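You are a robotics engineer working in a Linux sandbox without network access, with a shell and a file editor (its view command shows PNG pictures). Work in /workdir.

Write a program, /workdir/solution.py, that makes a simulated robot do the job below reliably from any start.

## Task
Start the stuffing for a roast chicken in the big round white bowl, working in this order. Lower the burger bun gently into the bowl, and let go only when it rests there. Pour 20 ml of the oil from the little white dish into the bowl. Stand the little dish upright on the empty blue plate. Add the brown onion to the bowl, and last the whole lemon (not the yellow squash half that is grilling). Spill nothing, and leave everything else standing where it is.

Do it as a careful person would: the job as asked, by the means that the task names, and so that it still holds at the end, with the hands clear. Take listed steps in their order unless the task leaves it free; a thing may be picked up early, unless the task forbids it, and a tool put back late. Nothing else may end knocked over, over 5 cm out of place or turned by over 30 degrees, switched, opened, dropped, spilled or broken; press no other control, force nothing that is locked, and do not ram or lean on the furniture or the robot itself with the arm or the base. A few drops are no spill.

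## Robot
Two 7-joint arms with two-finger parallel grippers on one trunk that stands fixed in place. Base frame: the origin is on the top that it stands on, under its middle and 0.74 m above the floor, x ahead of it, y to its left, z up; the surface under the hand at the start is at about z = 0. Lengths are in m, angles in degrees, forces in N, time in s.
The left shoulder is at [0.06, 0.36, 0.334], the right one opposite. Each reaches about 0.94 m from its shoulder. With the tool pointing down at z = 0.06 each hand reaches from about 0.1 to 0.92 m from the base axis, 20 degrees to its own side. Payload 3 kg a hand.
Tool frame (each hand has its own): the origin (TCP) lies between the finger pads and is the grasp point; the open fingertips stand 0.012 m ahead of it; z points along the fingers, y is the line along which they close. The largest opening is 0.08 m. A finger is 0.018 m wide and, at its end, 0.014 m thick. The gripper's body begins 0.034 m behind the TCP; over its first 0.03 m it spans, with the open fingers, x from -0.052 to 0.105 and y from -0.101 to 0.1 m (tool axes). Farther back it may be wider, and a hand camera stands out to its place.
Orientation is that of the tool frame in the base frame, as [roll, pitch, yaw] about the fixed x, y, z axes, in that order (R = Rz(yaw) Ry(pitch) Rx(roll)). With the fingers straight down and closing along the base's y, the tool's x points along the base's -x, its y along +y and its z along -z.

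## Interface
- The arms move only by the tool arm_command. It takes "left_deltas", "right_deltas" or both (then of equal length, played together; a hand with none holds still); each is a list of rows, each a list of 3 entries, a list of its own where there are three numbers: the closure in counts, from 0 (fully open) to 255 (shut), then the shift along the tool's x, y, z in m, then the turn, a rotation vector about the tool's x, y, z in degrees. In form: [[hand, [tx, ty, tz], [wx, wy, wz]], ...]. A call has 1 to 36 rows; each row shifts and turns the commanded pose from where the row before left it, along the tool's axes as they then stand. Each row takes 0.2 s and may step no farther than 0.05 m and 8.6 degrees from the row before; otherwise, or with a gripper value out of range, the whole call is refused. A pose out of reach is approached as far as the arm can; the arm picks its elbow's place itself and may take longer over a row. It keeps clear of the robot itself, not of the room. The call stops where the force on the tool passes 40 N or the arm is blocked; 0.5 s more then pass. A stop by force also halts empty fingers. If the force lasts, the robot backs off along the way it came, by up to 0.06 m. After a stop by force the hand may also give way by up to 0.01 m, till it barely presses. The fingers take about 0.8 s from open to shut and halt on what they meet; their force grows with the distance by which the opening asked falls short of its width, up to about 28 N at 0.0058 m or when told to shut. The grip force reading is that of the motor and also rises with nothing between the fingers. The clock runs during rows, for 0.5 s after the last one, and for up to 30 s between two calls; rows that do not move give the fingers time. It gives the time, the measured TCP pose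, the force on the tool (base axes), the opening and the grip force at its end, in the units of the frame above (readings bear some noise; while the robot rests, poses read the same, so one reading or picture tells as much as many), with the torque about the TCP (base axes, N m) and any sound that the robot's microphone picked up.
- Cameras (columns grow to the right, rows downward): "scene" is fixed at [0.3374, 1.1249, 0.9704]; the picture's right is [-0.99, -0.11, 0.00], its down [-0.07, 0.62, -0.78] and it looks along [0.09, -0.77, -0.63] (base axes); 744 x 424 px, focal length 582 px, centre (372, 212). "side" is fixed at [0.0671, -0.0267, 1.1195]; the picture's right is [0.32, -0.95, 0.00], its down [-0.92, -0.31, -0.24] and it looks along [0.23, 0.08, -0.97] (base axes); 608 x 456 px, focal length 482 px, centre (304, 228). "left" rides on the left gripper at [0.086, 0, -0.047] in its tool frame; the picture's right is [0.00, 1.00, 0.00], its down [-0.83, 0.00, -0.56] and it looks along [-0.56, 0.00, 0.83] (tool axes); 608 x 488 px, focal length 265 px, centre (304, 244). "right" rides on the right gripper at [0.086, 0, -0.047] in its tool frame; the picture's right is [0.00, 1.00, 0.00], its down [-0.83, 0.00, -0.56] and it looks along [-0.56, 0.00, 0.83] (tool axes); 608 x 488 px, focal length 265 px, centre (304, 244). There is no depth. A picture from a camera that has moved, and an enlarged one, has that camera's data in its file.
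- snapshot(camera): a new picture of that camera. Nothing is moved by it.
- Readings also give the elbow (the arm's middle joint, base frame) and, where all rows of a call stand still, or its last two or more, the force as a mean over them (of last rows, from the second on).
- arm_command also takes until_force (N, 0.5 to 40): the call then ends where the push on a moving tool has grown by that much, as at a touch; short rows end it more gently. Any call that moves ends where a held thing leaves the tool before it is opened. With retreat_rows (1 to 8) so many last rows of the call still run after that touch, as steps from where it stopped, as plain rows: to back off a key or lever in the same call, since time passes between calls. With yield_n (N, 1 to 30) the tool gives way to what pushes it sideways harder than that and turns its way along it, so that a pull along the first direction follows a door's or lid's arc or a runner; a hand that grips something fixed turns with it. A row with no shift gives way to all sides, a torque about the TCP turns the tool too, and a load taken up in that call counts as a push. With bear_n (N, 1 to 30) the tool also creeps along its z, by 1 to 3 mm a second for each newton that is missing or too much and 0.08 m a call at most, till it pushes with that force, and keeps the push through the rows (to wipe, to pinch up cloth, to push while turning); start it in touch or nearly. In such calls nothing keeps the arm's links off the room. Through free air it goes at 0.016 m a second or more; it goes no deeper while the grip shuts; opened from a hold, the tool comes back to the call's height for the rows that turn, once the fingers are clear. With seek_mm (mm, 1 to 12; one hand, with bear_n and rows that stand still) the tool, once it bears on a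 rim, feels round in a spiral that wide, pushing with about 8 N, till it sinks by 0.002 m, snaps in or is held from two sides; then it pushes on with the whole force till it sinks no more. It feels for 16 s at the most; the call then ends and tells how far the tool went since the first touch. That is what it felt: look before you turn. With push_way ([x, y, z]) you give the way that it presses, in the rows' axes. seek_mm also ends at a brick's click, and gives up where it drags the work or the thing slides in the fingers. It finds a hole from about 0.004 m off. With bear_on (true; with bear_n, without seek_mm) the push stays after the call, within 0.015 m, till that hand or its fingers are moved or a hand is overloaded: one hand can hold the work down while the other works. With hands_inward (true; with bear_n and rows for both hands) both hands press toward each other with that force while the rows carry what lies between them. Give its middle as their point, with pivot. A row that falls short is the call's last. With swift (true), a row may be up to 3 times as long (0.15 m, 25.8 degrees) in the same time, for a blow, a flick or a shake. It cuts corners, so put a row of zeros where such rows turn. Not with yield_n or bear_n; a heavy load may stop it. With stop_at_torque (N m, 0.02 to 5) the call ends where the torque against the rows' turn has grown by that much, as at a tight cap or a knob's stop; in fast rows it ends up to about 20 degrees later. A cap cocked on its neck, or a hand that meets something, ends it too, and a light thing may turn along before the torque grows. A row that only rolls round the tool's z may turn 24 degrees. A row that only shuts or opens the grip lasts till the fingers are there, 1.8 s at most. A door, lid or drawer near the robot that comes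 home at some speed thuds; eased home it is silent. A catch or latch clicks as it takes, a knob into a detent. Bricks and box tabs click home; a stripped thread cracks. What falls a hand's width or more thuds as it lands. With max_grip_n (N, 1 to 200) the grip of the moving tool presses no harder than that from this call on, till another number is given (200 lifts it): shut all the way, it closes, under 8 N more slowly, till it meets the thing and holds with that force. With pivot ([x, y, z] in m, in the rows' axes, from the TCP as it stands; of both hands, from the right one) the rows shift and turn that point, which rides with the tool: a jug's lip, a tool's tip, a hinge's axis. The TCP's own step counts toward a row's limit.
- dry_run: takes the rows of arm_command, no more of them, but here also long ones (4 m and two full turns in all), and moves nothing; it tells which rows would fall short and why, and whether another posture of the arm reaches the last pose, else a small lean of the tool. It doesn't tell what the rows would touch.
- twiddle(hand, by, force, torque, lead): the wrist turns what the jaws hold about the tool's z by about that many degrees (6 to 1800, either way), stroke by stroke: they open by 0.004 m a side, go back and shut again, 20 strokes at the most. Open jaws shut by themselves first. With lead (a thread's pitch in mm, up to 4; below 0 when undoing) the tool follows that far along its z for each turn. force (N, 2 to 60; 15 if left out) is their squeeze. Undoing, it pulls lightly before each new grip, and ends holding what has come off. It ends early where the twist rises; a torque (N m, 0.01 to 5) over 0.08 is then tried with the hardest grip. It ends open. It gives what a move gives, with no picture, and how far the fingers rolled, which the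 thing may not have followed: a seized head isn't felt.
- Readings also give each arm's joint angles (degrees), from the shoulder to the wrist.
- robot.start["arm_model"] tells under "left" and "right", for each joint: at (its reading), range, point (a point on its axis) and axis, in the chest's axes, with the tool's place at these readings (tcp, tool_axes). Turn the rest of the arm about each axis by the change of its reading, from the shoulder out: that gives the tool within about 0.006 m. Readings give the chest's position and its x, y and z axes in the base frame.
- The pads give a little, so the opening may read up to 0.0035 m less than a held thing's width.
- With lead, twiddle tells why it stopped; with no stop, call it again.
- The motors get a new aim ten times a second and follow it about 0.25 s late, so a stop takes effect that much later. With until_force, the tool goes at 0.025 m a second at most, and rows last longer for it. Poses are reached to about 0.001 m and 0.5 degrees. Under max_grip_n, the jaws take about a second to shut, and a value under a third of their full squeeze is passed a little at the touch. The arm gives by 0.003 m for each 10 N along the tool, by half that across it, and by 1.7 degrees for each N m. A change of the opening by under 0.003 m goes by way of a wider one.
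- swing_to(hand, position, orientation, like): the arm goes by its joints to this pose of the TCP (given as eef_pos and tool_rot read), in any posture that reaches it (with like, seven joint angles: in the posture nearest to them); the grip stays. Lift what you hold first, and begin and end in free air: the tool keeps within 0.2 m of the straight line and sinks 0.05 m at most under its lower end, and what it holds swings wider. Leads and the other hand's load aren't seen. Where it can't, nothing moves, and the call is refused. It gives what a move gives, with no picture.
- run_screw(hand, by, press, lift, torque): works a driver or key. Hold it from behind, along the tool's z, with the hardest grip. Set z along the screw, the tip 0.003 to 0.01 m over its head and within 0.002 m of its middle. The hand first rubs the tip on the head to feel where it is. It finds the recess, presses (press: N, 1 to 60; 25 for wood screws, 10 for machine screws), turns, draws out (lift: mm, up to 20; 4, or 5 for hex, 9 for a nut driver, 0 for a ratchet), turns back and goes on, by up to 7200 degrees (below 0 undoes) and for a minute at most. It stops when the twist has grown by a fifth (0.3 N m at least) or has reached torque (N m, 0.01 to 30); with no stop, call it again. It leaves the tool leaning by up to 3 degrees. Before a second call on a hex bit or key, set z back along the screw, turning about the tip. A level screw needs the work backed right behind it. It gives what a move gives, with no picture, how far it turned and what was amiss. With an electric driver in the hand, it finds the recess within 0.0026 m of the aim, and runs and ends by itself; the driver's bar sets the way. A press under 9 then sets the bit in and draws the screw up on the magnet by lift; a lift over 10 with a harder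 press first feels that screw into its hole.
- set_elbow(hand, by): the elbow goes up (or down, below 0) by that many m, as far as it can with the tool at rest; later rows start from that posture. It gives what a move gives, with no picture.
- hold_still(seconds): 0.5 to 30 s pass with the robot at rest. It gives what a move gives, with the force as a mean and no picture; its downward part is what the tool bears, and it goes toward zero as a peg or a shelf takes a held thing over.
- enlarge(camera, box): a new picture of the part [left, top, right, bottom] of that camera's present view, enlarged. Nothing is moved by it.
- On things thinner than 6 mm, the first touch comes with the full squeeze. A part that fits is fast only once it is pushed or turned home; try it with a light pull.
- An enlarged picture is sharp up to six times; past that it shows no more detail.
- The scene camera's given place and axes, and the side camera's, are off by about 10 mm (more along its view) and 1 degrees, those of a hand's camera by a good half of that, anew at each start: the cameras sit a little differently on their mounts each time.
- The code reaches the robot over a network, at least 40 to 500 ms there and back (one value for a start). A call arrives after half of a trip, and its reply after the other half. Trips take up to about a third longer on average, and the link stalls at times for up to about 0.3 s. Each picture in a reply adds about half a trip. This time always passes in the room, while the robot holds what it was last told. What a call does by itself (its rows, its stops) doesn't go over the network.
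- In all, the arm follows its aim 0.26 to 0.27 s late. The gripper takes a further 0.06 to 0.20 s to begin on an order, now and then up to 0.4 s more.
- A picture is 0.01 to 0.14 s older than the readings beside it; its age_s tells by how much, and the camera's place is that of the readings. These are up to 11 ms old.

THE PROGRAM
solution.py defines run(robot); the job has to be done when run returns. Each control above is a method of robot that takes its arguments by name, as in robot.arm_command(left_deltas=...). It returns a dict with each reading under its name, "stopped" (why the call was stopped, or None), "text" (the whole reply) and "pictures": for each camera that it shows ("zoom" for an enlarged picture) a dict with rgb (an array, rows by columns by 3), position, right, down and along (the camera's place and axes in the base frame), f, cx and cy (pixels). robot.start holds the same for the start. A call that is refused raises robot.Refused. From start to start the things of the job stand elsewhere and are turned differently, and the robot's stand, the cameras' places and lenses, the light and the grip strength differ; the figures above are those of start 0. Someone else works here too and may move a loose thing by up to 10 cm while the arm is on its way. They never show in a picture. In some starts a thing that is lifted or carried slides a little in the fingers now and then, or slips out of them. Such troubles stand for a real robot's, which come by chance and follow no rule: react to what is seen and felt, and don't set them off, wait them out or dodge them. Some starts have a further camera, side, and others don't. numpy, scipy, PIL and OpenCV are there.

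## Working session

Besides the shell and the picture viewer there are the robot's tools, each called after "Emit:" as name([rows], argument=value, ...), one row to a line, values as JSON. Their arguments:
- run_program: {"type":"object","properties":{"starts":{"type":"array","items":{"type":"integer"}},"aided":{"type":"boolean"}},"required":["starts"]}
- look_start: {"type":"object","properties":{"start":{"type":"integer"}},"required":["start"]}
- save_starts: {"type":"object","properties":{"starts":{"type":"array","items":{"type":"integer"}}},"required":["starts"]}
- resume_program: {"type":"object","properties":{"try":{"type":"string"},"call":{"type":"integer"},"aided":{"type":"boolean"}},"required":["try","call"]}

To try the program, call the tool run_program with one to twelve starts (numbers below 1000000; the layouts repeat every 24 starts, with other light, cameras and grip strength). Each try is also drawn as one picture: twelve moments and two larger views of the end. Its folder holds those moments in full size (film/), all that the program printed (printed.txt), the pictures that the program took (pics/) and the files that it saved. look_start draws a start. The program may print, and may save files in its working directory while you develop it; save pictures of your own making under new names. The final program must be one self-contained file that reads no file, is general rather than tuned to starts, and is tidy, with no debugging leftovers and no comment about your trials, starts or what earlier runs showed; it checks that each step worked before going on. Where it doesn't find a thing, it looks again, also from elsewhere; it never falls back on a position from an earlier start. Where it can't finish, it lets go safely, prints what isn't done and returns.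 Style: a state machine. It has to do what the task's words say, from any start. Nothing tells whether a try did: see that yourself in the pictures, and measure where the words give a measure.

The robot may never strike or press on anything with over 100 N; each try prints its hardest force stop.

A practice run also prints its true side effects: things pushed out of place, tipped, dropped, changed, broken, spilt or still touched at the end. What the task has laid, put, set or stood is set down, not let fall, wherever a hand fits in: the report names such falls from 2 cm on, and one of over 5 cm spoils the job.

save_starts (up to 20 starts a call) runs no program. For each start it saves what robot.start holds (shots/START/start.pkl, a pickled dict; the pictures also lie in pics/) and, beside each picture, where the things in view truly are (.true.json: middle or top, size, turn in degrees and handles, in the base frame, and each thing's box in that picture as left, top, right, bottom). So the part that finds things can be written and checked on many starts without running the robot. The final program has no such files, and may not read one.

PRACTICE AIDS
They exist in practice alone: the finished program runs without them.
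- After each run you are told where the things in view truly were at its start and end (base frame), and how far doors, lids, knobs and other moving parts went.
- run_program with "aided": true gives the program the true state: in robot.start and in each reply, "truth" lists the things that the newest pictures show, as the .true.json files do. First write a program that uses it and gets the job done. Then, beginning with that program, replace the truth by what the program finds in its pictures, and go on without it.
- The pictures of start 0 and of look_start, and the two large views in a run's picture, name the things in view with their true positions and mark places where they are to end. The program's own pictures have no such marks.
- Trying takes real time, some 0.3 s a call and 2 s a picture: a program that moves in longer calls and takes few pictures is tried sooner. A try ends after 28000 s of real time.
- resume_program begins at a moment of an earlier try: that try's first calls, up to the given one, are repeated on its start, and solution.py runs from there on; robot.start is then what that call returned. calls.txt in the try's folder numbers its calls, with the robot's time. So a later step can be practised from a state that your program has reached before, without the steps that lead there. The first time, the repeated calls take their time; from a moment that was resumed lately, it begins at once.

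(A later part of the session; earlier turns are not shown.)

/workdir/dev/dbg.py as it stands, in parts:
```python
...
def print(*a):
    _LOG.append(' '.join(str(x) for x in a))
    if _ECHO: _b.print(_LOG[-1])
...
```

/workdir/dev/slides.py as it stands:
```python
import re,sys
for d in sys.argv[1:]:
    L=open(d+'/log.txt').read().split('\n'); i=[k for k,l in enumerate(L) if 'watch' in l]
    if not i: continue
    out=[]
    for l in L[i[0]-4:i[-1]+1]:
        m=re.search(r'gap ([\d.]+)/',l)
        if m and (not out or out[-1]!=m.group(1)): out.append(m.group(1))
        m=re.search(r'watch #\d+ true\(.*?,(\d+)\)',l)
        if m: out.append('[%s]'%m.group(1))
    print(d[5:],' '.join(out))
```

```bash
cd /workdir; for d in runs/0{15,16,17,18,19,20,21,22,23,24,25,26,27,30,31}_*; do echo "## $d: $(tail -25 $d/solution.py | grep -o "def run.*\|CONF=.*\|kinds=.*\|carry('[a-z]*'" | head -1 | cut -c1-50)"; cat $d/printed.txt | cut -c1-200 | head -22; done 2>/dev/null | head -300
```

```text
## runs/015_start0: def run(robot):
== survey #0 t=0 todo=['bun']
== pick #20 t=40 todo=['bun']
   plan left best 0.09 took 0.09 end (347,196,141) (-140,0,-78)
    #22 46s arm_ l (415,114,164) gap 68.0 F[-0.6, 0.8, -0.5] J(35,44,6,90,-13,123,-95)  
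    #23 48s hold l (415,114,164) gap 68.0 F[-0.1, 0.33, -0.04] J(35,44,6,90,-13,123,-95)  
   look bun #24 at(315,231,137) q1.00 err(-5,3,-1)
    #25 50s arm_ l (373,163,150) gap 68.0 F[-0.5, 0.1, 0.5] J(33,37,7,107,-14,114,-94)  
    #26 51s hold l (374,162,150) gap 68.0 F[0.1, 0.06, -0.27] J(33,37,7,107,-14,114,-94)  
   look bun #27 at(316,229,139) q1.00 err(-4,1,1)
    #28 54s arm_ l (342,197,142) gap 68.0 F[-0.9, 1.6, -0.3] J(32,32,7,118,-14,108,-93)  
    #29 57s arm_ l (342,197,142) gap 37.6 F[-0.08, 0.01, 0.11] J(32,32,7,118,-14,108,-93)  
    #30 59s hold l (342,197,142) gap 29.4 F[0.03, -0.1, 0.13] J(32,32,7,118,-14,108,-93)  
      TRUTH bun (320,228,138)->(322,228,207) 
    #31 62s arm_ l (343,198,222) gap 22.3 F[-0.2, -0.3, -1.3] J(31,22,8,119,-14,117,-96)  
== lay_bun #31 t=62 todo=['bun']
   plan left best 0.07 took 0.07 end (629,-115,71) (-10,0,-30)
      TRUTH bun (322,228,207)->(617,-152,194) 
    #33 69s arm_ l (627,-122,220) gap 22.0 F[-0.5, -0.1, -0.9] J(33,37,-2,92,77,58,-29)  
    #34 70s hold l (627,-122,220) gap 22.0 F[-0.19, -0.29, -0.65] J(33,37,-2,92,77,58,-29)  
   look bowl #36 at(618,-172,0) q1.00 err(-1,0,0)
      TRUTH bun (617,-152,194)->(619,-144,106) 
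    #37 73s arm_ l (628,-117,135) gap 22.0 F[0.5, -1.1, -0.3] J(35,44,-4,90,78,53,-33)  
## runs/016_start0: def run(robot):
Not done: the bun is not in the bowl; the oil is not poured; the dish is not on the plate; the onion is not in the bowl; the lemon is not in the bowl setbacks 13
## runs/016_start1: def run(robot):
Not done: the bun is not in the bowl; the oil is not poured; the dish is not on the plate; the onion is not in the bowl; the lemon is not in the bowl setbacks 13
## runs/016_start2: def run(robot):
Not done: the onion is not in the bowl; the lemon is not in the bowl setbacks 13
## runs/017_start0: def run(robot):
## runs/017_start1: def run(robot):
The job is done. setbacks 0
## runs/017_start2: def run(robot):
The job is done. setbacks 1
## runs/017_start3: def run(robot):
## runs/017_start4: def run(robot):
The job is done. setbacks 2
## runs/017_start5: def run(robot):
The job is done. setbacks 0
## runs/018_start0: def run(robot):
The job is done. setbacks 0
## runs/018_start3: def run(robot):
The job is done. setbacks 0
## runs/018_start6: def run(robot):
Not done: the dish is not on the plate; the onion is not in the bowl; the lemon is not in the bowl setbacks 1
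## runs/018_start7: def run(robot):
The job is done. setbacks 0
## runs/019_start10: def run(robot):
The job is done. setbacks 0
## runs/019_start11: def run(robot):
The job is done. setbacks 0
## runs/019_start12: def run(robot):
The job is done. setbacks 0
## runs/019_start13: def run(robot):
The job is done. setbacks 0
## runs/019_start14: def run(robot):
Not done: the oil is not poured; the dish is not on the plate; the onion is not in the bowl; the lemon is not in the bowl setbacks 8
## runs/019_start15: def run(robot):
The job is done. setbacks 0
## runs/019_start8: def run(robot):
The job is done. setbacks 0
## runs/019_start9: def run(robot):
Not done: the bun is not in the bowl; the oil is not poured; the dish is not on the plate; the onion is not in the bowl; the lemon is not in the bowl setbacks 6
## runs/020_start12: CONF=[(.012,.0352,18,200),(.016,.037,17,200),(.02,
conf 0.012 18 closed gap 0.0102 miss (0,-1,0) moved (0,-1,15)
  lifted (0,-34,23) 5 gap 0.0097 t 64.7
  end t 153.8 (0,-35,23) 3 0.009
conf 0.016 17 closed gap 0.0042 miss (0,0,2) moved (0,0,16)
  lifted (0,-34,24) 2 gap 0.0042 t 177.3
  t 245.7 (0,-35,29) tilt 1 gap 0.0024 
  end t 266.2 (0,-35,30) 1 0.0024
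conf 0.02 16 closed gap 0.0027 miss (0,0,1) moved (1,0,15)
  lifted (0,-34,34) 1 gap 0.002 t 289.3
  t 309.2 (0,-33,38) tilt 4 gap 0.0018 
  end t 309.2 (0,-33,38) 4 0.0018
## runs/020_start14: CONF=[(.012,.0352,18,200),(.016,.037,17,200),(.02,
conf 0.012 18 closed gap 0.0099 miss (1,0,1) moved (1,-1,15)
  lifted (1,-34,23) 4 gap 0.01 t 54.6
  t 77.5 (1,-34,25) tilt 2 gap 0.0041 
  end t 138.8 (0,-35,26) 2 0.0038
conf 0.016 17 closed gap 0.0032 miss (1,0,2) moved (1,0,16)
  lifted (-2,6,79) 0 gap 0.0001 t 160.2
  t 163.7 (0,8,84) tilt 0 gap 0.0001 
  end t 163.7 (0,8,84) 0 0.0001
conf 0.02 16 closed gap 0.0026 miss (0,-1,0) moved (-1,0,15)
  lifted (0,-34,31) 1 gap 0.0025 t 181.7
  t 223.5 (0,-32,38) tilt 5 gap 0.0018 
  end t 223.5 (0,-32,38) 5 0.0018
## runs/020_start7: CONF=[(.012,.0352,18,200),(.016,.037,17,200),(.02,
conf 0.012 18 closed gap 0.0101 miss (2,-1,0) moved (0,-1,15)
  lifted (1,-34,22) 5 gap 0.0094 t 63.2
  t 87.1 (1,-34,25) tilt 5 gap 0.0082 
  t 118.9 (1,-34,30) tilt 3 gap 0.0029 
  t 142.8 (0,-32,38) tilt 2 gap 0.002 
  end t 142.8 (0,-32,38) 2 0.002
conf 0.016 17 closed gap 0.0029 miss (2,-1,2) moved (2,-1,16)
  lifted (0,-34,25) 1 gap 0.0025 t 165.0
  t 220.7 (0,-34,34) tilt 1 gap 0.0022 
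  t 242.6 (-4,34,129) tilt 0 gap 0.0 stopped in row 9 (right hand): the held thing left the tool; the comma
  end t 242.6 (-4,34,129) 0 0.0
conf 0.02 16 closed gap 0.0037 miss (0,1,0) moved (0,2,15)
  lifted (0,-35,27) 0 gap 0.0037 t 260.5
  t 343.7 (0,-34,31) tilt 1 gap 0.0027 
  end t 348.1 (0,-34,31) 1 0.0027
## runs/021_start12: CONF=[(.016,.037,17,8),(.016,.037,17,14),(.013,.03
conf 0.016 8 7.7 closed gap 0.0046 miss (1,-2,2) moved (1,-2,16)
  lifted (0,-35,24) 1 gap 0.0046 t 68.9
  t 72.6 (0,-34,27) tilt 2 gap 0.0044 
  t 133.7 (-1,-34,29) tilt 2 gap 0.0041 
  end t 157.9 (-1,-34,28) 2 0.0041
conf 0.016 14 12.1 closed gap 0.0036 miss (1,1,1) moved (1,1,16)
  lifted (1,-34,24) 1 gap 0.0036 t 181.7
  end t 270.4 (0,-34,25) 0 0.0034
conf 0.013 8 12.4 closed gap 0.0092 miss (0,-1,0) moved (0,0,15)
  lifted (0,-34,25) 5 gap 0.0089 t 293.9
  t 328.1 (2,-34,96) tilt 0 gap 0.0001 stopped in row 5 (right hand): the held thing left the tool; the comma
  end t 328.1 (2,-34,96) 0 0.0001
conf 0.02 8 9.1 closed gap 0.0033 miss (0,0,1) moved (1,0,15)
  lifted (0,-35,28) 0 gap 0.0033 t 349.0
  t 373.4 (-1,-32,36) tilt 6 gap 0.0031 
  end t 401.2 (0,-31,37) 6 0.0031
## runs/021_start14: CONF=[(.016,.037,17,8),(.016,.037,17,14),(.013,.03
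conf 0.016 8 8.2 closed gap 0.0046 miss (1,0,1) moved (0,-1,16)
  lifted (0,-35,25) 1 gap 0.0046 t 60.9
  end t 145.3 (1,-34,25) 1 0.0046
conf 0.016 14 16.4 closed gap 0.0046 miss (-1,0,1) moved (-1,0,16)
  lifted (0,-34,25) 1 gap 0.0046 t 168.1
  t 194.4 (0,-34,27) tilt 1 gap 0.0046 
  t 229.3 (1,-34,28) tilt 2 gap 0.0038 
  end t 252.9 (1,-34,29) 3 0.003
conf 0.013 8 8.7 closed gap 0.0094 miss (0,0,0) moved (1,0,15)
  lifted (0,-6,48) 54 gap 0.0163 t 275.3
  end t 278.7 (0,-6,48) 54 0.0163
conf 0.02 8 8.9 closed gap 0.0044 miss (0,0,0) moved (-1,1,15)
  lifted (0,-35,26) 0 gap 0.0044 t 300.2
  end t 384.7 (0,-34,27) 1 0.0044
## runs/021_start7: CONF=[(.016,.037,17,8),(.016,.037,17,14),(.013,.03
conf 0.016 8 8.5 closed gap 0.0049 miss (-1,0,1) moved (-2,1,16)
  lifted (1,-35,24) 2 gap 0.0045 t 65.8
  t 73.8 (1,-35,27) tilt 2 gap 0.0042 
  end t 153.3 (0,-35,27) 2 0.0042
conf 0.016 14 13.3 closed gap 0.004 miss (1,0,1) moved (0,1,16)
  lifted (0,-35,25) 1 gap 0.004 t 176.9
  t 196.3 (1,-34,27) tilt 2 gap 0.0032 
  t 200.7 (0,-34,30) tilt 0 gap 0.0027 
  t 208.8 (0,-33,34) tilt 1 gap 0.0028 
  t 216.8 (1,-31,40) tilt 8 gap 0.0028 
  end t 216.8 (1,-31,40) 8 0.0028
conf 0.013 8 14.0 closed gap 0.0081 miss (0,-1,1) moved (0,-2,15)
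  lifted (0,-35,25) 2 gap 0.008 t 239.9
  t 319.5 (0,-34,28) tilt 2 gap 0.0028 
  end t 327.4 (0,-34,29) 2 0.0028
conf 0.02 8 9.0 closed gap 0.0032 miss (-1,0,1) moved (-1,1,15)
  lifted (0,-34,28) 0 gap 0.0034 t 351.6
  t 391.5 (0,-28,41) tilt 13 gap 0.0033 
  end t 391.5 (0,-28,41) 13 0.0033
## runs/022_start12: def run(robot):
lemon moving from t 94.3 (-1,-1,5) 0.0542
  end t 240.1 (-2,-1,5) 0 0.0542
dish still from t 284.5 (0,34,31) 0.0029
  end t 475.7 (0,33,31) 1 0.0029
dish moving from t 475.7 (0,33,31) 0.0029
  t 483.7 (0,32,37) tilt 5 gap 0.0029 
  end t 483.7 (0,32,37) 5 0.0029
## runs/022_start7: def run(robot):
lemon moving from t 89.0 (0,0,4) 0.0543
  end t 232.3 (0,1,4) 0 0.0544
dish still from t 276.8 (0,-35,26) 0.0045
  end t 464.5 (0,-35,25) 0 0.0045
dish moving from t 464.5 (0,-35,25) 0.0045
  t 520.2 (1,-35,27) tilt 2 gap 0.0036 
  t 523.7 (0,-34,31) tilt 1 gap 0.0026 
  t 544.0 (0,-32,36) tilt 4 gap 0.0026 
  end t 547.6 (0,-33,37) 4 0.0026
## runs/023_start11: 
A +1 g7.9/0.1 z25>43 t1>0 | +2 g4.6/4.6 z25>25 t1>1
B +1 g4.4/4.4 z25>25 t1>0 | +4 g4.6/4.6 z27>27 t0>1
C +2 g4.4/4.4 z25>26 t0>0 | +5 g4.9/4.8 z30>37 t0>6
D +1 g4.1/3.7 z25>26 t2>1 | +6 g4.5/4.5 z28>28 t2>2
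E +2 g2.2/2.1 z29>37 t1>4 | +6 g2.7/0.0 z33>79 t1>0
## runs/023_start3: 
A +0 g3.4/3.4 z25>25 t1>0 | +3 g3.4/3.4 z26>26 t1>2 | +5 g3.9/3.2 z28>35 t1>5 | +0 g7.9/0.0 z25>43 t1>0 | +14 g0.0/0.0 z46>46 t0>0 | +1 g4.5/4.7 z24>25 t1>1
B +0 g8.0/3.5 z30>35 t1>6 | +4 g3.5/3.5 z27>27 t1>0 | +7 g2.7/3.0 z30>30 t0>0 | +0 g5.2/4.5 z25>27 t1>1 | +17 g0.0/0.0 z47>47 t0>0 | +3 g4.7/4.7 z26>25 t1>1
C +0 g3.7/3.7 z25>25 t1>1 | +5 g4.3/4.3 z30>30 t0>1 | +7 g2.9/2.8 z32>33 t1>2 | +0 g4.2/3.3 z25>27 t0>2 | +12 g0.0/0.0 z48>48 t0>0 | +4 g4.6/4.6 z27>28 t1>1
D +0 g3.8/3.3 z25>26 t2>2 | +6 g4.1/4.1 z28>28 t2>2 | +6 g2.9/2.8 z29>30 t1>1 | +3 g3.5/3.1 z25>32 t2>2 | +21 g0.0/0.0 z46>46 t0>0 | +4 g4.3/4.3 z26>25 t2>2
E +3 g3.6/2.7 z30>33 t2>1 | +5 g3.4/3.4 z33>33 t0>1 | +6 g2.5/0.0 z35>54 t1>0 | +3 g3.1/3.1 z30>30 t1>1 | +10 g0.0/0.0 z51>51 t0>0 | +4 g3.0/3.0 z32>32 t1>1
## runs/024_start11: 
C7 +1 g4.4/4.4 z25>26 t0>0 | +0 g4.8/4.2 z25>31 t0>3 | -0 g4.9/4.9 z25>25 t0>0 | +1 g4.6/4.6 z25>25 t0>0 | +13 g0.0/0.0 z44>44 t0>0 | +0 g4.6/3.8 z24>30 t0>3
C4 -0 g5.0/5.0 z25>25 t0>0 | +1 g4.4/4.5 z26>30 t1>4 | +0 g4.7/4.3 z25>40 t0>10 | -0 g4.5/5.5 z25>35 t0>7 | +13 g0.0/0.0 z44>44 t0>0 | -0 g3.2/3.7 z25>36 t1>7
P37 -1 g4.8/4.7 z29>30 t3>3 | +0 g5.0/4.3 z27>36 t2>8 | -2 g7.9/4.1 z22>31 t3>3 | -0 g4.6/3.3 z28>35 t2>4 | -0 g5.0/0.0 z26>53 t4>0 | -1 g4.5/4.8 z31>31 t4>4
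P37f +1 g4.4/2.7 z27>34 t2>1 | -1 g5.1/4.9 z26>27 t4>3 | +1 g4.9/2.8 z27>31 t2>4 | -0 g4.2/4.1 z27>27 t3>2 | -0 g4.0/4.0 z28>27 t2>1 | -1 g5.0/3.9 z28>31 t1>1
P20 +0 g4.0/3.6 z27>40 t3>9 | -0 g4.7/4.7 z26>27 t2>2 | -0 g4.5/4.6 z26>31 t1>5 | +0 g4.6/4.0 z26>40 t2>13 | -1 g6.4/3.6 z28>37 t1>8 | +0 g4.3/0.0 z27>53 t1>0
## runs/024_start7: 
C7 -0 g3.1/3.0 z25>32 t1>3 | -1 g4.2/3.5 z25>27 t0>1 | -0 g4.1/4.1 z24>25 t1>1 | +1 g4.3/0.1 z45>45 t0>0 | +0 g4.3/3.4 z25>26 t0>1 | -1 g4.4/3.3 z25>31 t0>4
C4 +0 g3.0/0.4 z25>53 t1>0 | -0 g3.5/3.3 z25>31 t1>4 | +0 g4.2/4.2 z26>25 t1>1 | -1 g4.4/0.0 z25>53 t0>0 | -0 g3.5/3.7 z25>39 t1>13 | +1 g3.7/3.2 z27>27 t1>1
P37 +0 g5.2/5.1 z28>28 t2>1 | -1 g7.2/3.9 z23>33 t5>3 | +0 g4.9/5.1 z27>35 t1>7 | +0 g4.7/3.7 z28>32 t2>2 | -0 g4.6/4.6 z27>28 t2>1 | -1 g4.5/4.8 z30>31 t4>5
P37f -0 g4.8/4.7 z27>28 t4>4 | -0 g4.6/2.3 z27>39 t4>7 | -1 g4.9/3.3 z28>32 t2>1 | -1 g4.1/3.4 z26>30 t2>3 | -0 g4.7/3.7 z26>32 t3>2 | -0 g4.8/2.5 z27>38 t3>2
P20 -0 g5.0/3.7 z26>29 t2>2 | -1 g4.6/3.9 z30>38 t6>11 | -0 g4.0/3.7 z30>37 t6>8 | +1 g4.0/3.7 z30>37 t5>8 | -1 g4.6/0.1 z45>45 t0>0 | +1 g4.4/4.3 z30>31 t6>6
## runs/025_start10: def run(robot):
gap 0.0031 oil [np.float64(39.00000000000017)]
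level true tilt 1 seen 1.8 q0.48 inhand z true (0,-34,26) seen (1,-36,26) oil 37.00000000000017
at 20.0 true tilt 21 seen 20.5 q0.28 inhand z true (0,-34,26) seen (1,-36,26) oil 
   level true tilt 1 seen 1.2 q0.50 inhand z true (0,-34,26) seen (1,-36,26) oil 33.21428571428585
at 24.0 true tilt 25 seen 18.5 q0.27 inhand z true (0,-34,25) seen (3,-38,22) oil 
   level true tilt 1 seen 0.3 q0.57 inhand z true (0,-35,26) seen (0,-35,26) oil 27.142857142857263
at 28.0 true tilt 29 seen 28.1 q0.35 inhand z true (0,-34,25) seen (1,-36,25) oil 
   level true tilt 1 seen 1.6 q0.55 inhand z true (0,-34,25) seen (1,-36,26) oil 21.785714285714388
## runs/025_start11: def run(robot):
gap 0.0047 oil [np.float64(35.80000000000016)]
level true tilt 0 seen 1.7 q0.49 inhand z true (0,-34,24) seen (1,-34,23) oil 37.80000000000017
at 23.3 true tilt 23 seen 22.3 q0.35 inhand z true (0,-35,27) seen (-2,-34,26) oil 
   level true tilt 1 seen 2.4 q0.50 inhand z true (1,-35,27) seen (3,-33,24) oil 25.71428571428583
at 27.3 true tilt 27 seen 24.6 q0.36 inhand z true (0,-34,27) seen (-3,-35,28) oil 
   level true tilt 1 seen 1.9 q0.51 inhand z true (0,-34,28) seen (2,-33,24) oil 19.642857142857245
at 31.3 true tilt 31 seen 32.7 q0.32 inhand z true (1,-35,27) seen (-1,-33,26) oil 
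   level true tilt 1 seen 2.1 q0.47 inhand z true (1,-34,27) seen (2,-33,24) oil 16.78571428571438
## runs/025_start15: def run(robot):
gap 0.0033 oil [np.float64(39.40000000000017)]
level true tilt 1 seen 1.1 q0.42 inhand z true (0,34,25) seen (-1,35,25) oil 35.00000000000015
Traceback (most recent call last):
  File "solution.py", line 1403, in run
    J.move([pose(17)],SLOW); J.move([pose(t)],(.002,1.)); J.rest(wait); see('at %.1f'%t); J.move([pose(0)],(.008,3)); J.rest(2); see('   level')
    ~~~~~~^^^^^^^^^^^^^^^^^
  File "solution.py", line 948, in move
    raise Setback(stopped)
<run_path>.Setback: the arm fell short
## runs/026_start14: def run(robot):
The job is done. setbacks 0
## runs/026_start16: def run(robot):
The job is done. setbacks 0
## runs/026_start17: def run(robot):
Not done: the oil is not poured; the dish is not on the plate; the onion is not in the bowl; the lemon is not in the bowl setbacks 6
## runs/026_start18: def run(robot):
The job is done. setbacks 2
## runs/026_start6: def run(robot):
The job is done. setbacks 0
## runs/026_start9: def run(robot):
The job is done. setbacks 0
## runs/027_start11: 
t44 az56 g4.4 F0.2 z25.1 lift+0.0: st sl fa ve ya st sl fa ve ya
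t147 az40 g3.4 F2.9 z24.6 lift+0.6: st sl fa ve ya st sl fa ve ya
t244 az31 g4.3 F0.0 z25.1 lift-0.7: st sl fa ve+1.6/g3.8 ya st sl fa ve ya
t342 az32 g4.3 F0.3 z25.2 lift-0.3: st sl fa ve+2.2/g3.9 ya st sl fa ve ya
t440 az68 g3.5 F3.3 z24.8 lift+0.0: st sl fa ve ya st sl fa ve ya
t539 az73 g4.3 F0.3 z24.8 lift-0.3: st sl fa ve+2.0/g4.5 ya+1.9/g3.8
t596 az56 g4.4 F0.2 z25.0 lift-0.1: st sl fa ve ya st sl fa ve ya
t695 az61 g3.2 F0.0 z24.8 lift-0.3: st sl fa ve ya st sl fa ve ya
t792 az53 g4.8 F3.5 z24.7 lift-0.1: st sl fa ve ya st sl fa ve ya
still 17 slides []
slow 17 slides []
fast 17 slides []
vert 17 slides [1.6 2.2 2. ]
yaw 17 slides [1.9]
lift 9 slides []
## runs/027_start14: 
t40 az-203 g4.7 F0.5 z24.8 lift+0.1: st sl fa ve ya+1.7/g4.3 st sl fa+2.3/g3.3
t117 az-215 g4.3 F0.2 z25.1 lift+1.7: ve ya st sl+2.2/g3.2 fa ve ya st sl fa
t206 az-227 g4.4 F0.1 z25.5 lift-0.0: ve ya st sl fa ve ya+2.5/g3.6 st sl fa+3.5/g3.5
t296 az-221 g3.5 F0.2 z24.9 lift-0.5: ve ya st sl fa ve ya st sl fa
t385 az-188 g3.9 F0.9 z24.7 lift+0.3: ve ya st sl fa ve ya st sl fa
t475 az-188 g4.1 F0.2 z25.8 lift+0.4: ve ya st sl fa ve ya st sl fa
t563 az-202 g4.5 F0.3 z24.9 lift-0.3: ve ya st sl fa ve ya st sl fa
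t652 az-193 g3.8 F-0.0 z25.2 lift+19.6:
t667 az-201 g4.8 F-0.0 z24.9 lift+0.1: ve+29.7/g0.0
t685 az-184 g4.6 F0.4 z24.7 lift+0.3: ya st sl fa ve ya st sl fa ve
t775 az-189 g4.0 F0.6 z24.9 lift-0.3: ya st sl fa ve+1.8/g3.4 ya st sl fa ve
still 18 slides []
slow 18 slides [2.2]
fast 18 slides [2.3 3.5]
vert 18 slides [29.7  1.8]
yaw 17 slides [1.7 2.5]
lift 11 slides [ 1.7 19.6]
## runs/027_start7: 
t44 az-77 g4.4 F0.1 z25.2 lift-0.8: st sl fa+2.5/g4.4
t88 az-88 g2.7 F0.2 z25.3 lift-0.2: ve ya st sl fa+2.9/g3.2
t142 az-99 g4.5 F0.0 z25.0 lift+0.1: ve ya st sl fa ve ya st sl fa
t236 az-97 g4.2 F-0.1 z25.9 lift-0.2: ve ya st sl fa ve ya st sl fa
t331 az-65 g3.2 F0.4 z25.3 lift+0.7: ve ya st sl fa ve ya st sl fa
t426 az-61 g3.5 F0.4 z24.7 lift+0.7: ve ya st sl fa ve ya st sl fa
t519 az-74 g4.3 F0.5 z24.6 lift-0.1: ve ya+1.6/g4.1 st sl fa ve ya
t589 az-64 g3.5 F0.1 z25.4 lift+19.0:
t604 az-67 g4.5 F0.2 z25.3 lift+0.6: st sl fa ve ya st sl fa ve ya
t699 az-54 g4.5 F-0.3 z25.1 lift-0.2: st sl fa ve ya st sl fa+3.0/g4.4
t778 az-62 g3.4 F0.1 z25.5 lift-0.1: ve+6.5/g3.0
still 15 slides []
slow 15 slides []
fast 15 slides [2.5 2.9 3. ]
vert 15 slides [6.5]
yaw 14 slides [1.6]
lift 11 slides [19.]
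## runs/030_start16: def run(robot):
296.0 [ 519.6 -141.7   75.5   40.1   20.     0. ] [1.0, -0.4, -0.6]  [('r bun', [0.604, -0.14, 0.034], None), (' bowl', [0.581, -0.12, 0.033], 0), ('onion', [0.558, -0.081, 0.052], 34), ('lemon', [0.5
297.8 [ 520.9 -141.2   71.3   40.1   20.1   -0. ] [1.4, 0.5, 0.5] stopped in row 7 (left hand): the force on the tool changed by as much as was asked; the c [('r bun', [0.604, -0.14, 0.034], None), ('
298.8 [ 520.8 -141.2   71.3   40.1   20.1   -0. ] [0.7, 0.1, 0.4]  [('r bun', [0.607, -0.14, 0.035], None), (' bowl', [0.581, -0.12, 0.033], 0), ('onion', [0.558, -0.08, 0.052], 34), ('lemon', [0.526,
301.6 [ 541.9 -121.9  145.8   40.2   20.1   -0. ] [-0.3, -0.6, 1.0]  [('r bun', [0.607, -0.14, 0.035], None), (' bowl', [0.581, -0.12, 0.033], 0), ('onion', [0.558, -0.08, 0.052], 34), ('lemon', [0.52
## runs/031_start14: def run(robot):
```

```bash
cd /workdir; for d in runs/031_* runs/036_*; do echo "## $d"; cat $d/printed.txt | cut -c1-250; done; echo; python3 dev/slides.py runs/0{32,33,34,37,38,39,40,41,44,45,48,49}_* 2>/dev/null | python3 -c "
import sys,re
for l in sys.stdin:
    k=l.split()[0]; s=int(k.split('start')[1]); z=re.findall(r'\[(\d+)\]',l); print(k,'L',s%24,' '.join(z))"; for s in 2762 3438; do ls runs/052_start$s/pics/*.png | xargs -n1 basename | sed -n 17,34p | tr '\n' ' '; echo; sed -n 60,76p runs/052_start$s/calls.txt | tr '\n' ';'; echo; done
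```

```text
## runs/031_start14
bun ....................
lemon .................
## runs/031_start6
bun ..................
lemon ..............
## runs/031_start9
bun ...................
lemon ...............
## runs/036_start100
now 16 ................
## runs/036_start19
now 17 .................
## runs/036_start22
now 19 ...W...............

032_start17 L 17 25 25 25 25 29 29
032_start18 L 18 25 25 25 25 24 25
032_start19 L 19 26 25 25 25 25 25
032_start20 L 20 25 25 25 25 25 25
032_start21 L 21 25 26 26 27 27 27
032_start22 L 22 25 25 25 25 25 25
032_start23 L 23 26 25 25 25 25 25
033_start17 L 17 28 27 27 27
033_start18 L 18 25 26 26 26
033_start19 L 19 24 25 25 24
033_start20 L 20 24 25 25 24
033_start21 L 21 25 25 25 29
033_start22 L 22 25 25 24 25
033_start23 L 23 25 27 29 38
033_start3 L 3 26 29 28 28
034_start17 L 17 25 31 30 30
034_start18 L 18 26 29 29 29
034_start19 L 19 25 25 25 25
034_start20 L 20 25 24 24 25
034_start22 L 22 25 25 25 25
034_start23 L 23 25 24 25 25
037_start225 L 9 25 30 30 30 30 46 48
038_start100 L 4 24 25 25 24 25 25 24 25 25 24 25 25
038_start13 L 13 26
038_start19 L 19 25 25 25 25 25 26 25 25 25 26 26 26
038_start22 L 22 24 25 25 25 25 25 25 25 25 24 24 25
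038_start3 L 3 25 25 25 25 26 25 25 27 27 26 25 27
038_start8 L 8 25 25 26 25 25 25 25 25 25 25 25 25
039_start100 L 4 24 24 24 24 25 24 24 25 25 24 25 24
039_start11 L 11 25 26 26 26 25 26 25 25 25 25 24 25
039_start13 L 13 26 29 29 29 28 30 32 33 32 27 26 26
039_start16 L 16 24 31 30 31 31 30 38 38 47 26 26 26
039_start21 L 21 25 26 25 25 25 25 25 27 27 25 25 25
039_start5 L 5 26 25 25 25 25 25 26 26 26 25 25 25
040_start13 L 13 25 25 27 27 26 26 27 27
040_start19 L 19 25 26 26 26 26 26 26 25
040_start22 L 22 25 25 25 25 25 24 24 24
040_start8 L 8 26 25 25 25 26 25 26 26
041_start17 L 17 50 25
041_start18 L 18 26 25 25 27 27
041_start19 L 19 25 25 25 26 25
041_start20 L 20 25 24 25 25 25
041_start22 L 22 25 25 25 25 25
041_start23 L 23 28 28 28 28 29
041_start5 L 5 25 25 25 24 25
041_start8 L 8 25 25 25 26 25
048_start1250 L 2 25 25 25 25 25 25 25
048_start1275 L 3 25 25 24 24 25 24 25
049_start1225 L 1 25 24 24 25 24 25 24
049_start1250 L 2 25 25 25 24 25 25 26
049_start1275 L 3 25 24 24 25 25 24 24
049_start1425 L 9 25 25 25 25 25 25 25
049_start375 L 15 25 25 25 25 25 25 25
028_right.png 033_right.png 037_right.png 053_right.png 057_right.png 072_right.png 079_left.png 084_left.png 087_left.png 106_left.png 107_right.png 109_left.png 110_right.png 113_left.png 114_right.png 116_left.png 117_right.png 120_left.png 
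60 129.6 s hold_still;61 129.9 s snapshot;62 130.8 s dry_run;63 137.6 s arm_command;64 138.8 s hold_still;65 139.1 s snapshot;66 141.5 s arm_command;67 142.8 s hold_still;68 143.0 s snapshot;69 145.6 s arm_command;70 147.9 s arm_command;71 149.6 s arm_command;72 151.9 s hold_still;73 155.8 s arm_command;74 157.1 s hold_still;75 158.7 s arm_command;76 162.4 s arm_command;
029_right.png 034_right.png 038_right.png 056_right.png 060_right.png 075_right.png 080_right.png 085_right.png 089_right.png 108_left.png 109_right.png 111_left.png 112_right.png 115_left.png 116_right.png 118_left.png 119_right.png 121_left.png 
60 144.2 s hold_still;61 144.7 s snapshot;62 145.7 s dry_run;63 150.2 s arm_command;64 151.6 s hold_still;65 152.0 s snapshot;66 154.6 s arm_command;67 156.0 s hold_still;68 156.6 s snapshot;69 159.4 s arm_command;70 162.1 s arm_command;71 164.0 s arm_command;72 166.4 s hold_still;73 170.6 s arm_command;74 172.0 s hold_still;75 173.7 s arm_command;76 177.4 s arm_command;
```

Emit:
save_starts(starts=[2424,2593,2762,2931,3100,3269,3438,3607,3776,3945,4114,4283])

```text
shots/2424: start.pkl, pics/000_scene.true.json, pics/000_right.true.json, pics/000_left.true.json, pics/000_side.true.json
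shots/2593: start.pkl, pics/000_scene.true.json, pics/000_right.true.json, pics/000_left.true.json, pics/000_side.true.json
shots/2762: start.pkl, pics/000_scene.true.json, pics/000_right.true.json, pics/000_left.true.json, pics/000_side.true.json
shots/2931: start.pkl, pics/000_scene.true.json, pics/000_right.true.json, pics/000_left.true.json, pics/000_side.true.json
shots/3100: start.pkl, pics/000_scene.true.json, pics/000_right.true.json, pics/000_left.true.json, pics/000_side.true.json
shots/3269: start.pkl, pics/000_scene.true.json, pics/000_right.true.json, pics/000_left.true.json, pics/000_side.true.json
shots/3438: start.pkl, pics/000_scene.true.json, pics/000_right.true.json, pics/000_left.true.json, pics/000_side.true.json
shots/3607: start.pkl, pics/000_scene.true.json, pics/000_right.true.json, pics/000_left.true.json, pics/000_side.true.json
shots/3776: start.pkl, pics/000_scene.true.json, pics/000_right.true.json, pics/000_left.true.json, pics/000_side.true.json
shots/3945: start.pkl, pics/000_scene.true.json, pics/000_right.true.json, pics/000_left.true.json, pics/000_side.true.json
shots/4114: start.pkl, pics/000_scene.true.json, pics/000_right.true.json, pics/000_left.true.json, pics/000_side.true.json
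shots/4283: start.pkl, pics/000_scene.true.json, pics/000_right.true.json, pics/000_left.true.json, pics/000_side.true.json
```

```bash
cd /workdir; nproc; (OMP_NUM_THREADS=1 python3 dev/measure.py '/workdir/runs/052_start[24]*' > dev/m1.txt 2>&1 & OMP_NUM_THREADS=1 python3 dev/measure.py '/workdir/runs/052_start3*' > dev/m2.txt 2>&1; wait); cat dev/m1.txt dev/m2.txt
```

```text
2
2424 080:standing 35.2/35.6 | 083:standing 35.2/33.4 | 091:z24 t0 29.8ml | 096:z24 t0 33.4ml | 099:z24 t0 33.7ml | 103:z24 t26 | 109:z24 t0 12.3ml | 114:z26 t1 12.3ml | 117:z25 t1 12.1ml
2593 079:standing 34.5/37.3 | 082:standing 34.1/35.6 | 090:z26 t1 36.1ml | 095:z24 t1 33.4ml | 098:z24 t1 33.4ml | 102:z24 t26 | 108:z24 t0 13.2ml | 113:z24 t1 13.4ml | 116:z24 t0 13.4ml
2762 084:standing 33.0/36.1 | 087:standing 33.7/34.1 | 137:standing 25.5/25.5 | 144:z23 t1 23.3ml | 150:z26 t2 24.1ml | 153:z25 t2 23.7ml | 157:z24 t37 | 163:z25 t0 9.6ml | 167:z24 t42 | 173:z25 t0 9.3ml | 177:z24 t1 8.7ml | 181:z25 t1 9.3ml
2931 079:standing 35.2/35.2 | 082:standing 34.1/34.8 | 090:z26 t1 36.5ml | 095:z24 t1 33.0ml | 098:z25 t1 36.9ml | 102:z23 t25 | 108:z23 t1 11.8ml | 113:z25 t1 15.1ml | 116:z23 t0 12.3ml
4114 083:standing 31.9/38.2 | 086:standing 31.9/34.5 | 094:z24 t1 37.7ml | 100:z26 t2 33.7ml | 104:z29 t3 38.6ml | 107:z26 t27 | 114:z26 t0 10.9ml | 119:z28 t1 12.6ml | 122:z26 t0 10.9ml
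4283 079:standing 35.6/35.6 | 082:standing 34.8/35.2 | 090:z26 t0 36.5ml | 095:z23 t0 33.0ml | 098:z23 t0 33.0ml | 102:z25 t27 | 108:z23 t0 12.3ml | 113:z25 t1 14.7ml | 116:z23 t0 12.1ml
3100 079:standing 35.6/37.3 | 082:standing 34.8/33.7 | 090:z24 t1 37.3ml | 095:z24 t1 32.7ml | 098:z24 t0 32.7ml | 102:z24 t26 | 108:z24 t0 12.1ml | 113:z25 t2 14.4ml | 116:z25 t2 14.0ml
3269 080:standing 33.4/38.6 | 083:standing 33.0/34.8 | 091:z25 t0 30.9ml | 096:z24 t0 33.0ml | 099:z23 t0 33.0ml | 103:z26 t28 | 109:z23 t0 11.8ml | 114:z25 t2 12.9ml | 117:z23 t1 11.5ml
3438 085:standing 36.1/33.4 | 089:standing 35.6/33.4 | 146:z23 t0 18.3ml | 151:z24 t0 18.7ml | 154:z24 t0 18.7ml | 158:z24 t38 | 164:z24 t0 10.4ml | 169:z24 t0 5.4ml | 172:z23 t0 5.4ml
3607 076:standing 36.5/33.4 | 079:standing 35.2/33.7 | 087:z24 t0 36.5ml | 092:z26 t1 33.0ml | 095:z26 t1 33.0ml | 099:z27 t27 | 105:z26 t0 11.8ml | 110:z26 t0 11.8ml | 113:z26 t0 11.8ml
3776 084:standing 34.5/36.9 | 087:standing 34.5/34.5 | 095:z24 t1 36.5ml | 101:z24 t0 37.7ml | 104:z24 t0 37.3ml | 108:z26 t27 | 114:z24 t1 12.6ml | 119:z24 t0 12.3ml | 122:z24 t0 12.3ml
3945 080:standing 36.9/32.7 | 083:standing 36.1/33.4 | 091:z26 t1 37.3ml | 096:z24 t1 32.7ml | 099:z24 t1 33.0ml | 103:z24 t25 | 109:z25 t1 12.1ml | 114:z25 t1 11.8ml | 117:z25 t1 11.8ml
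```

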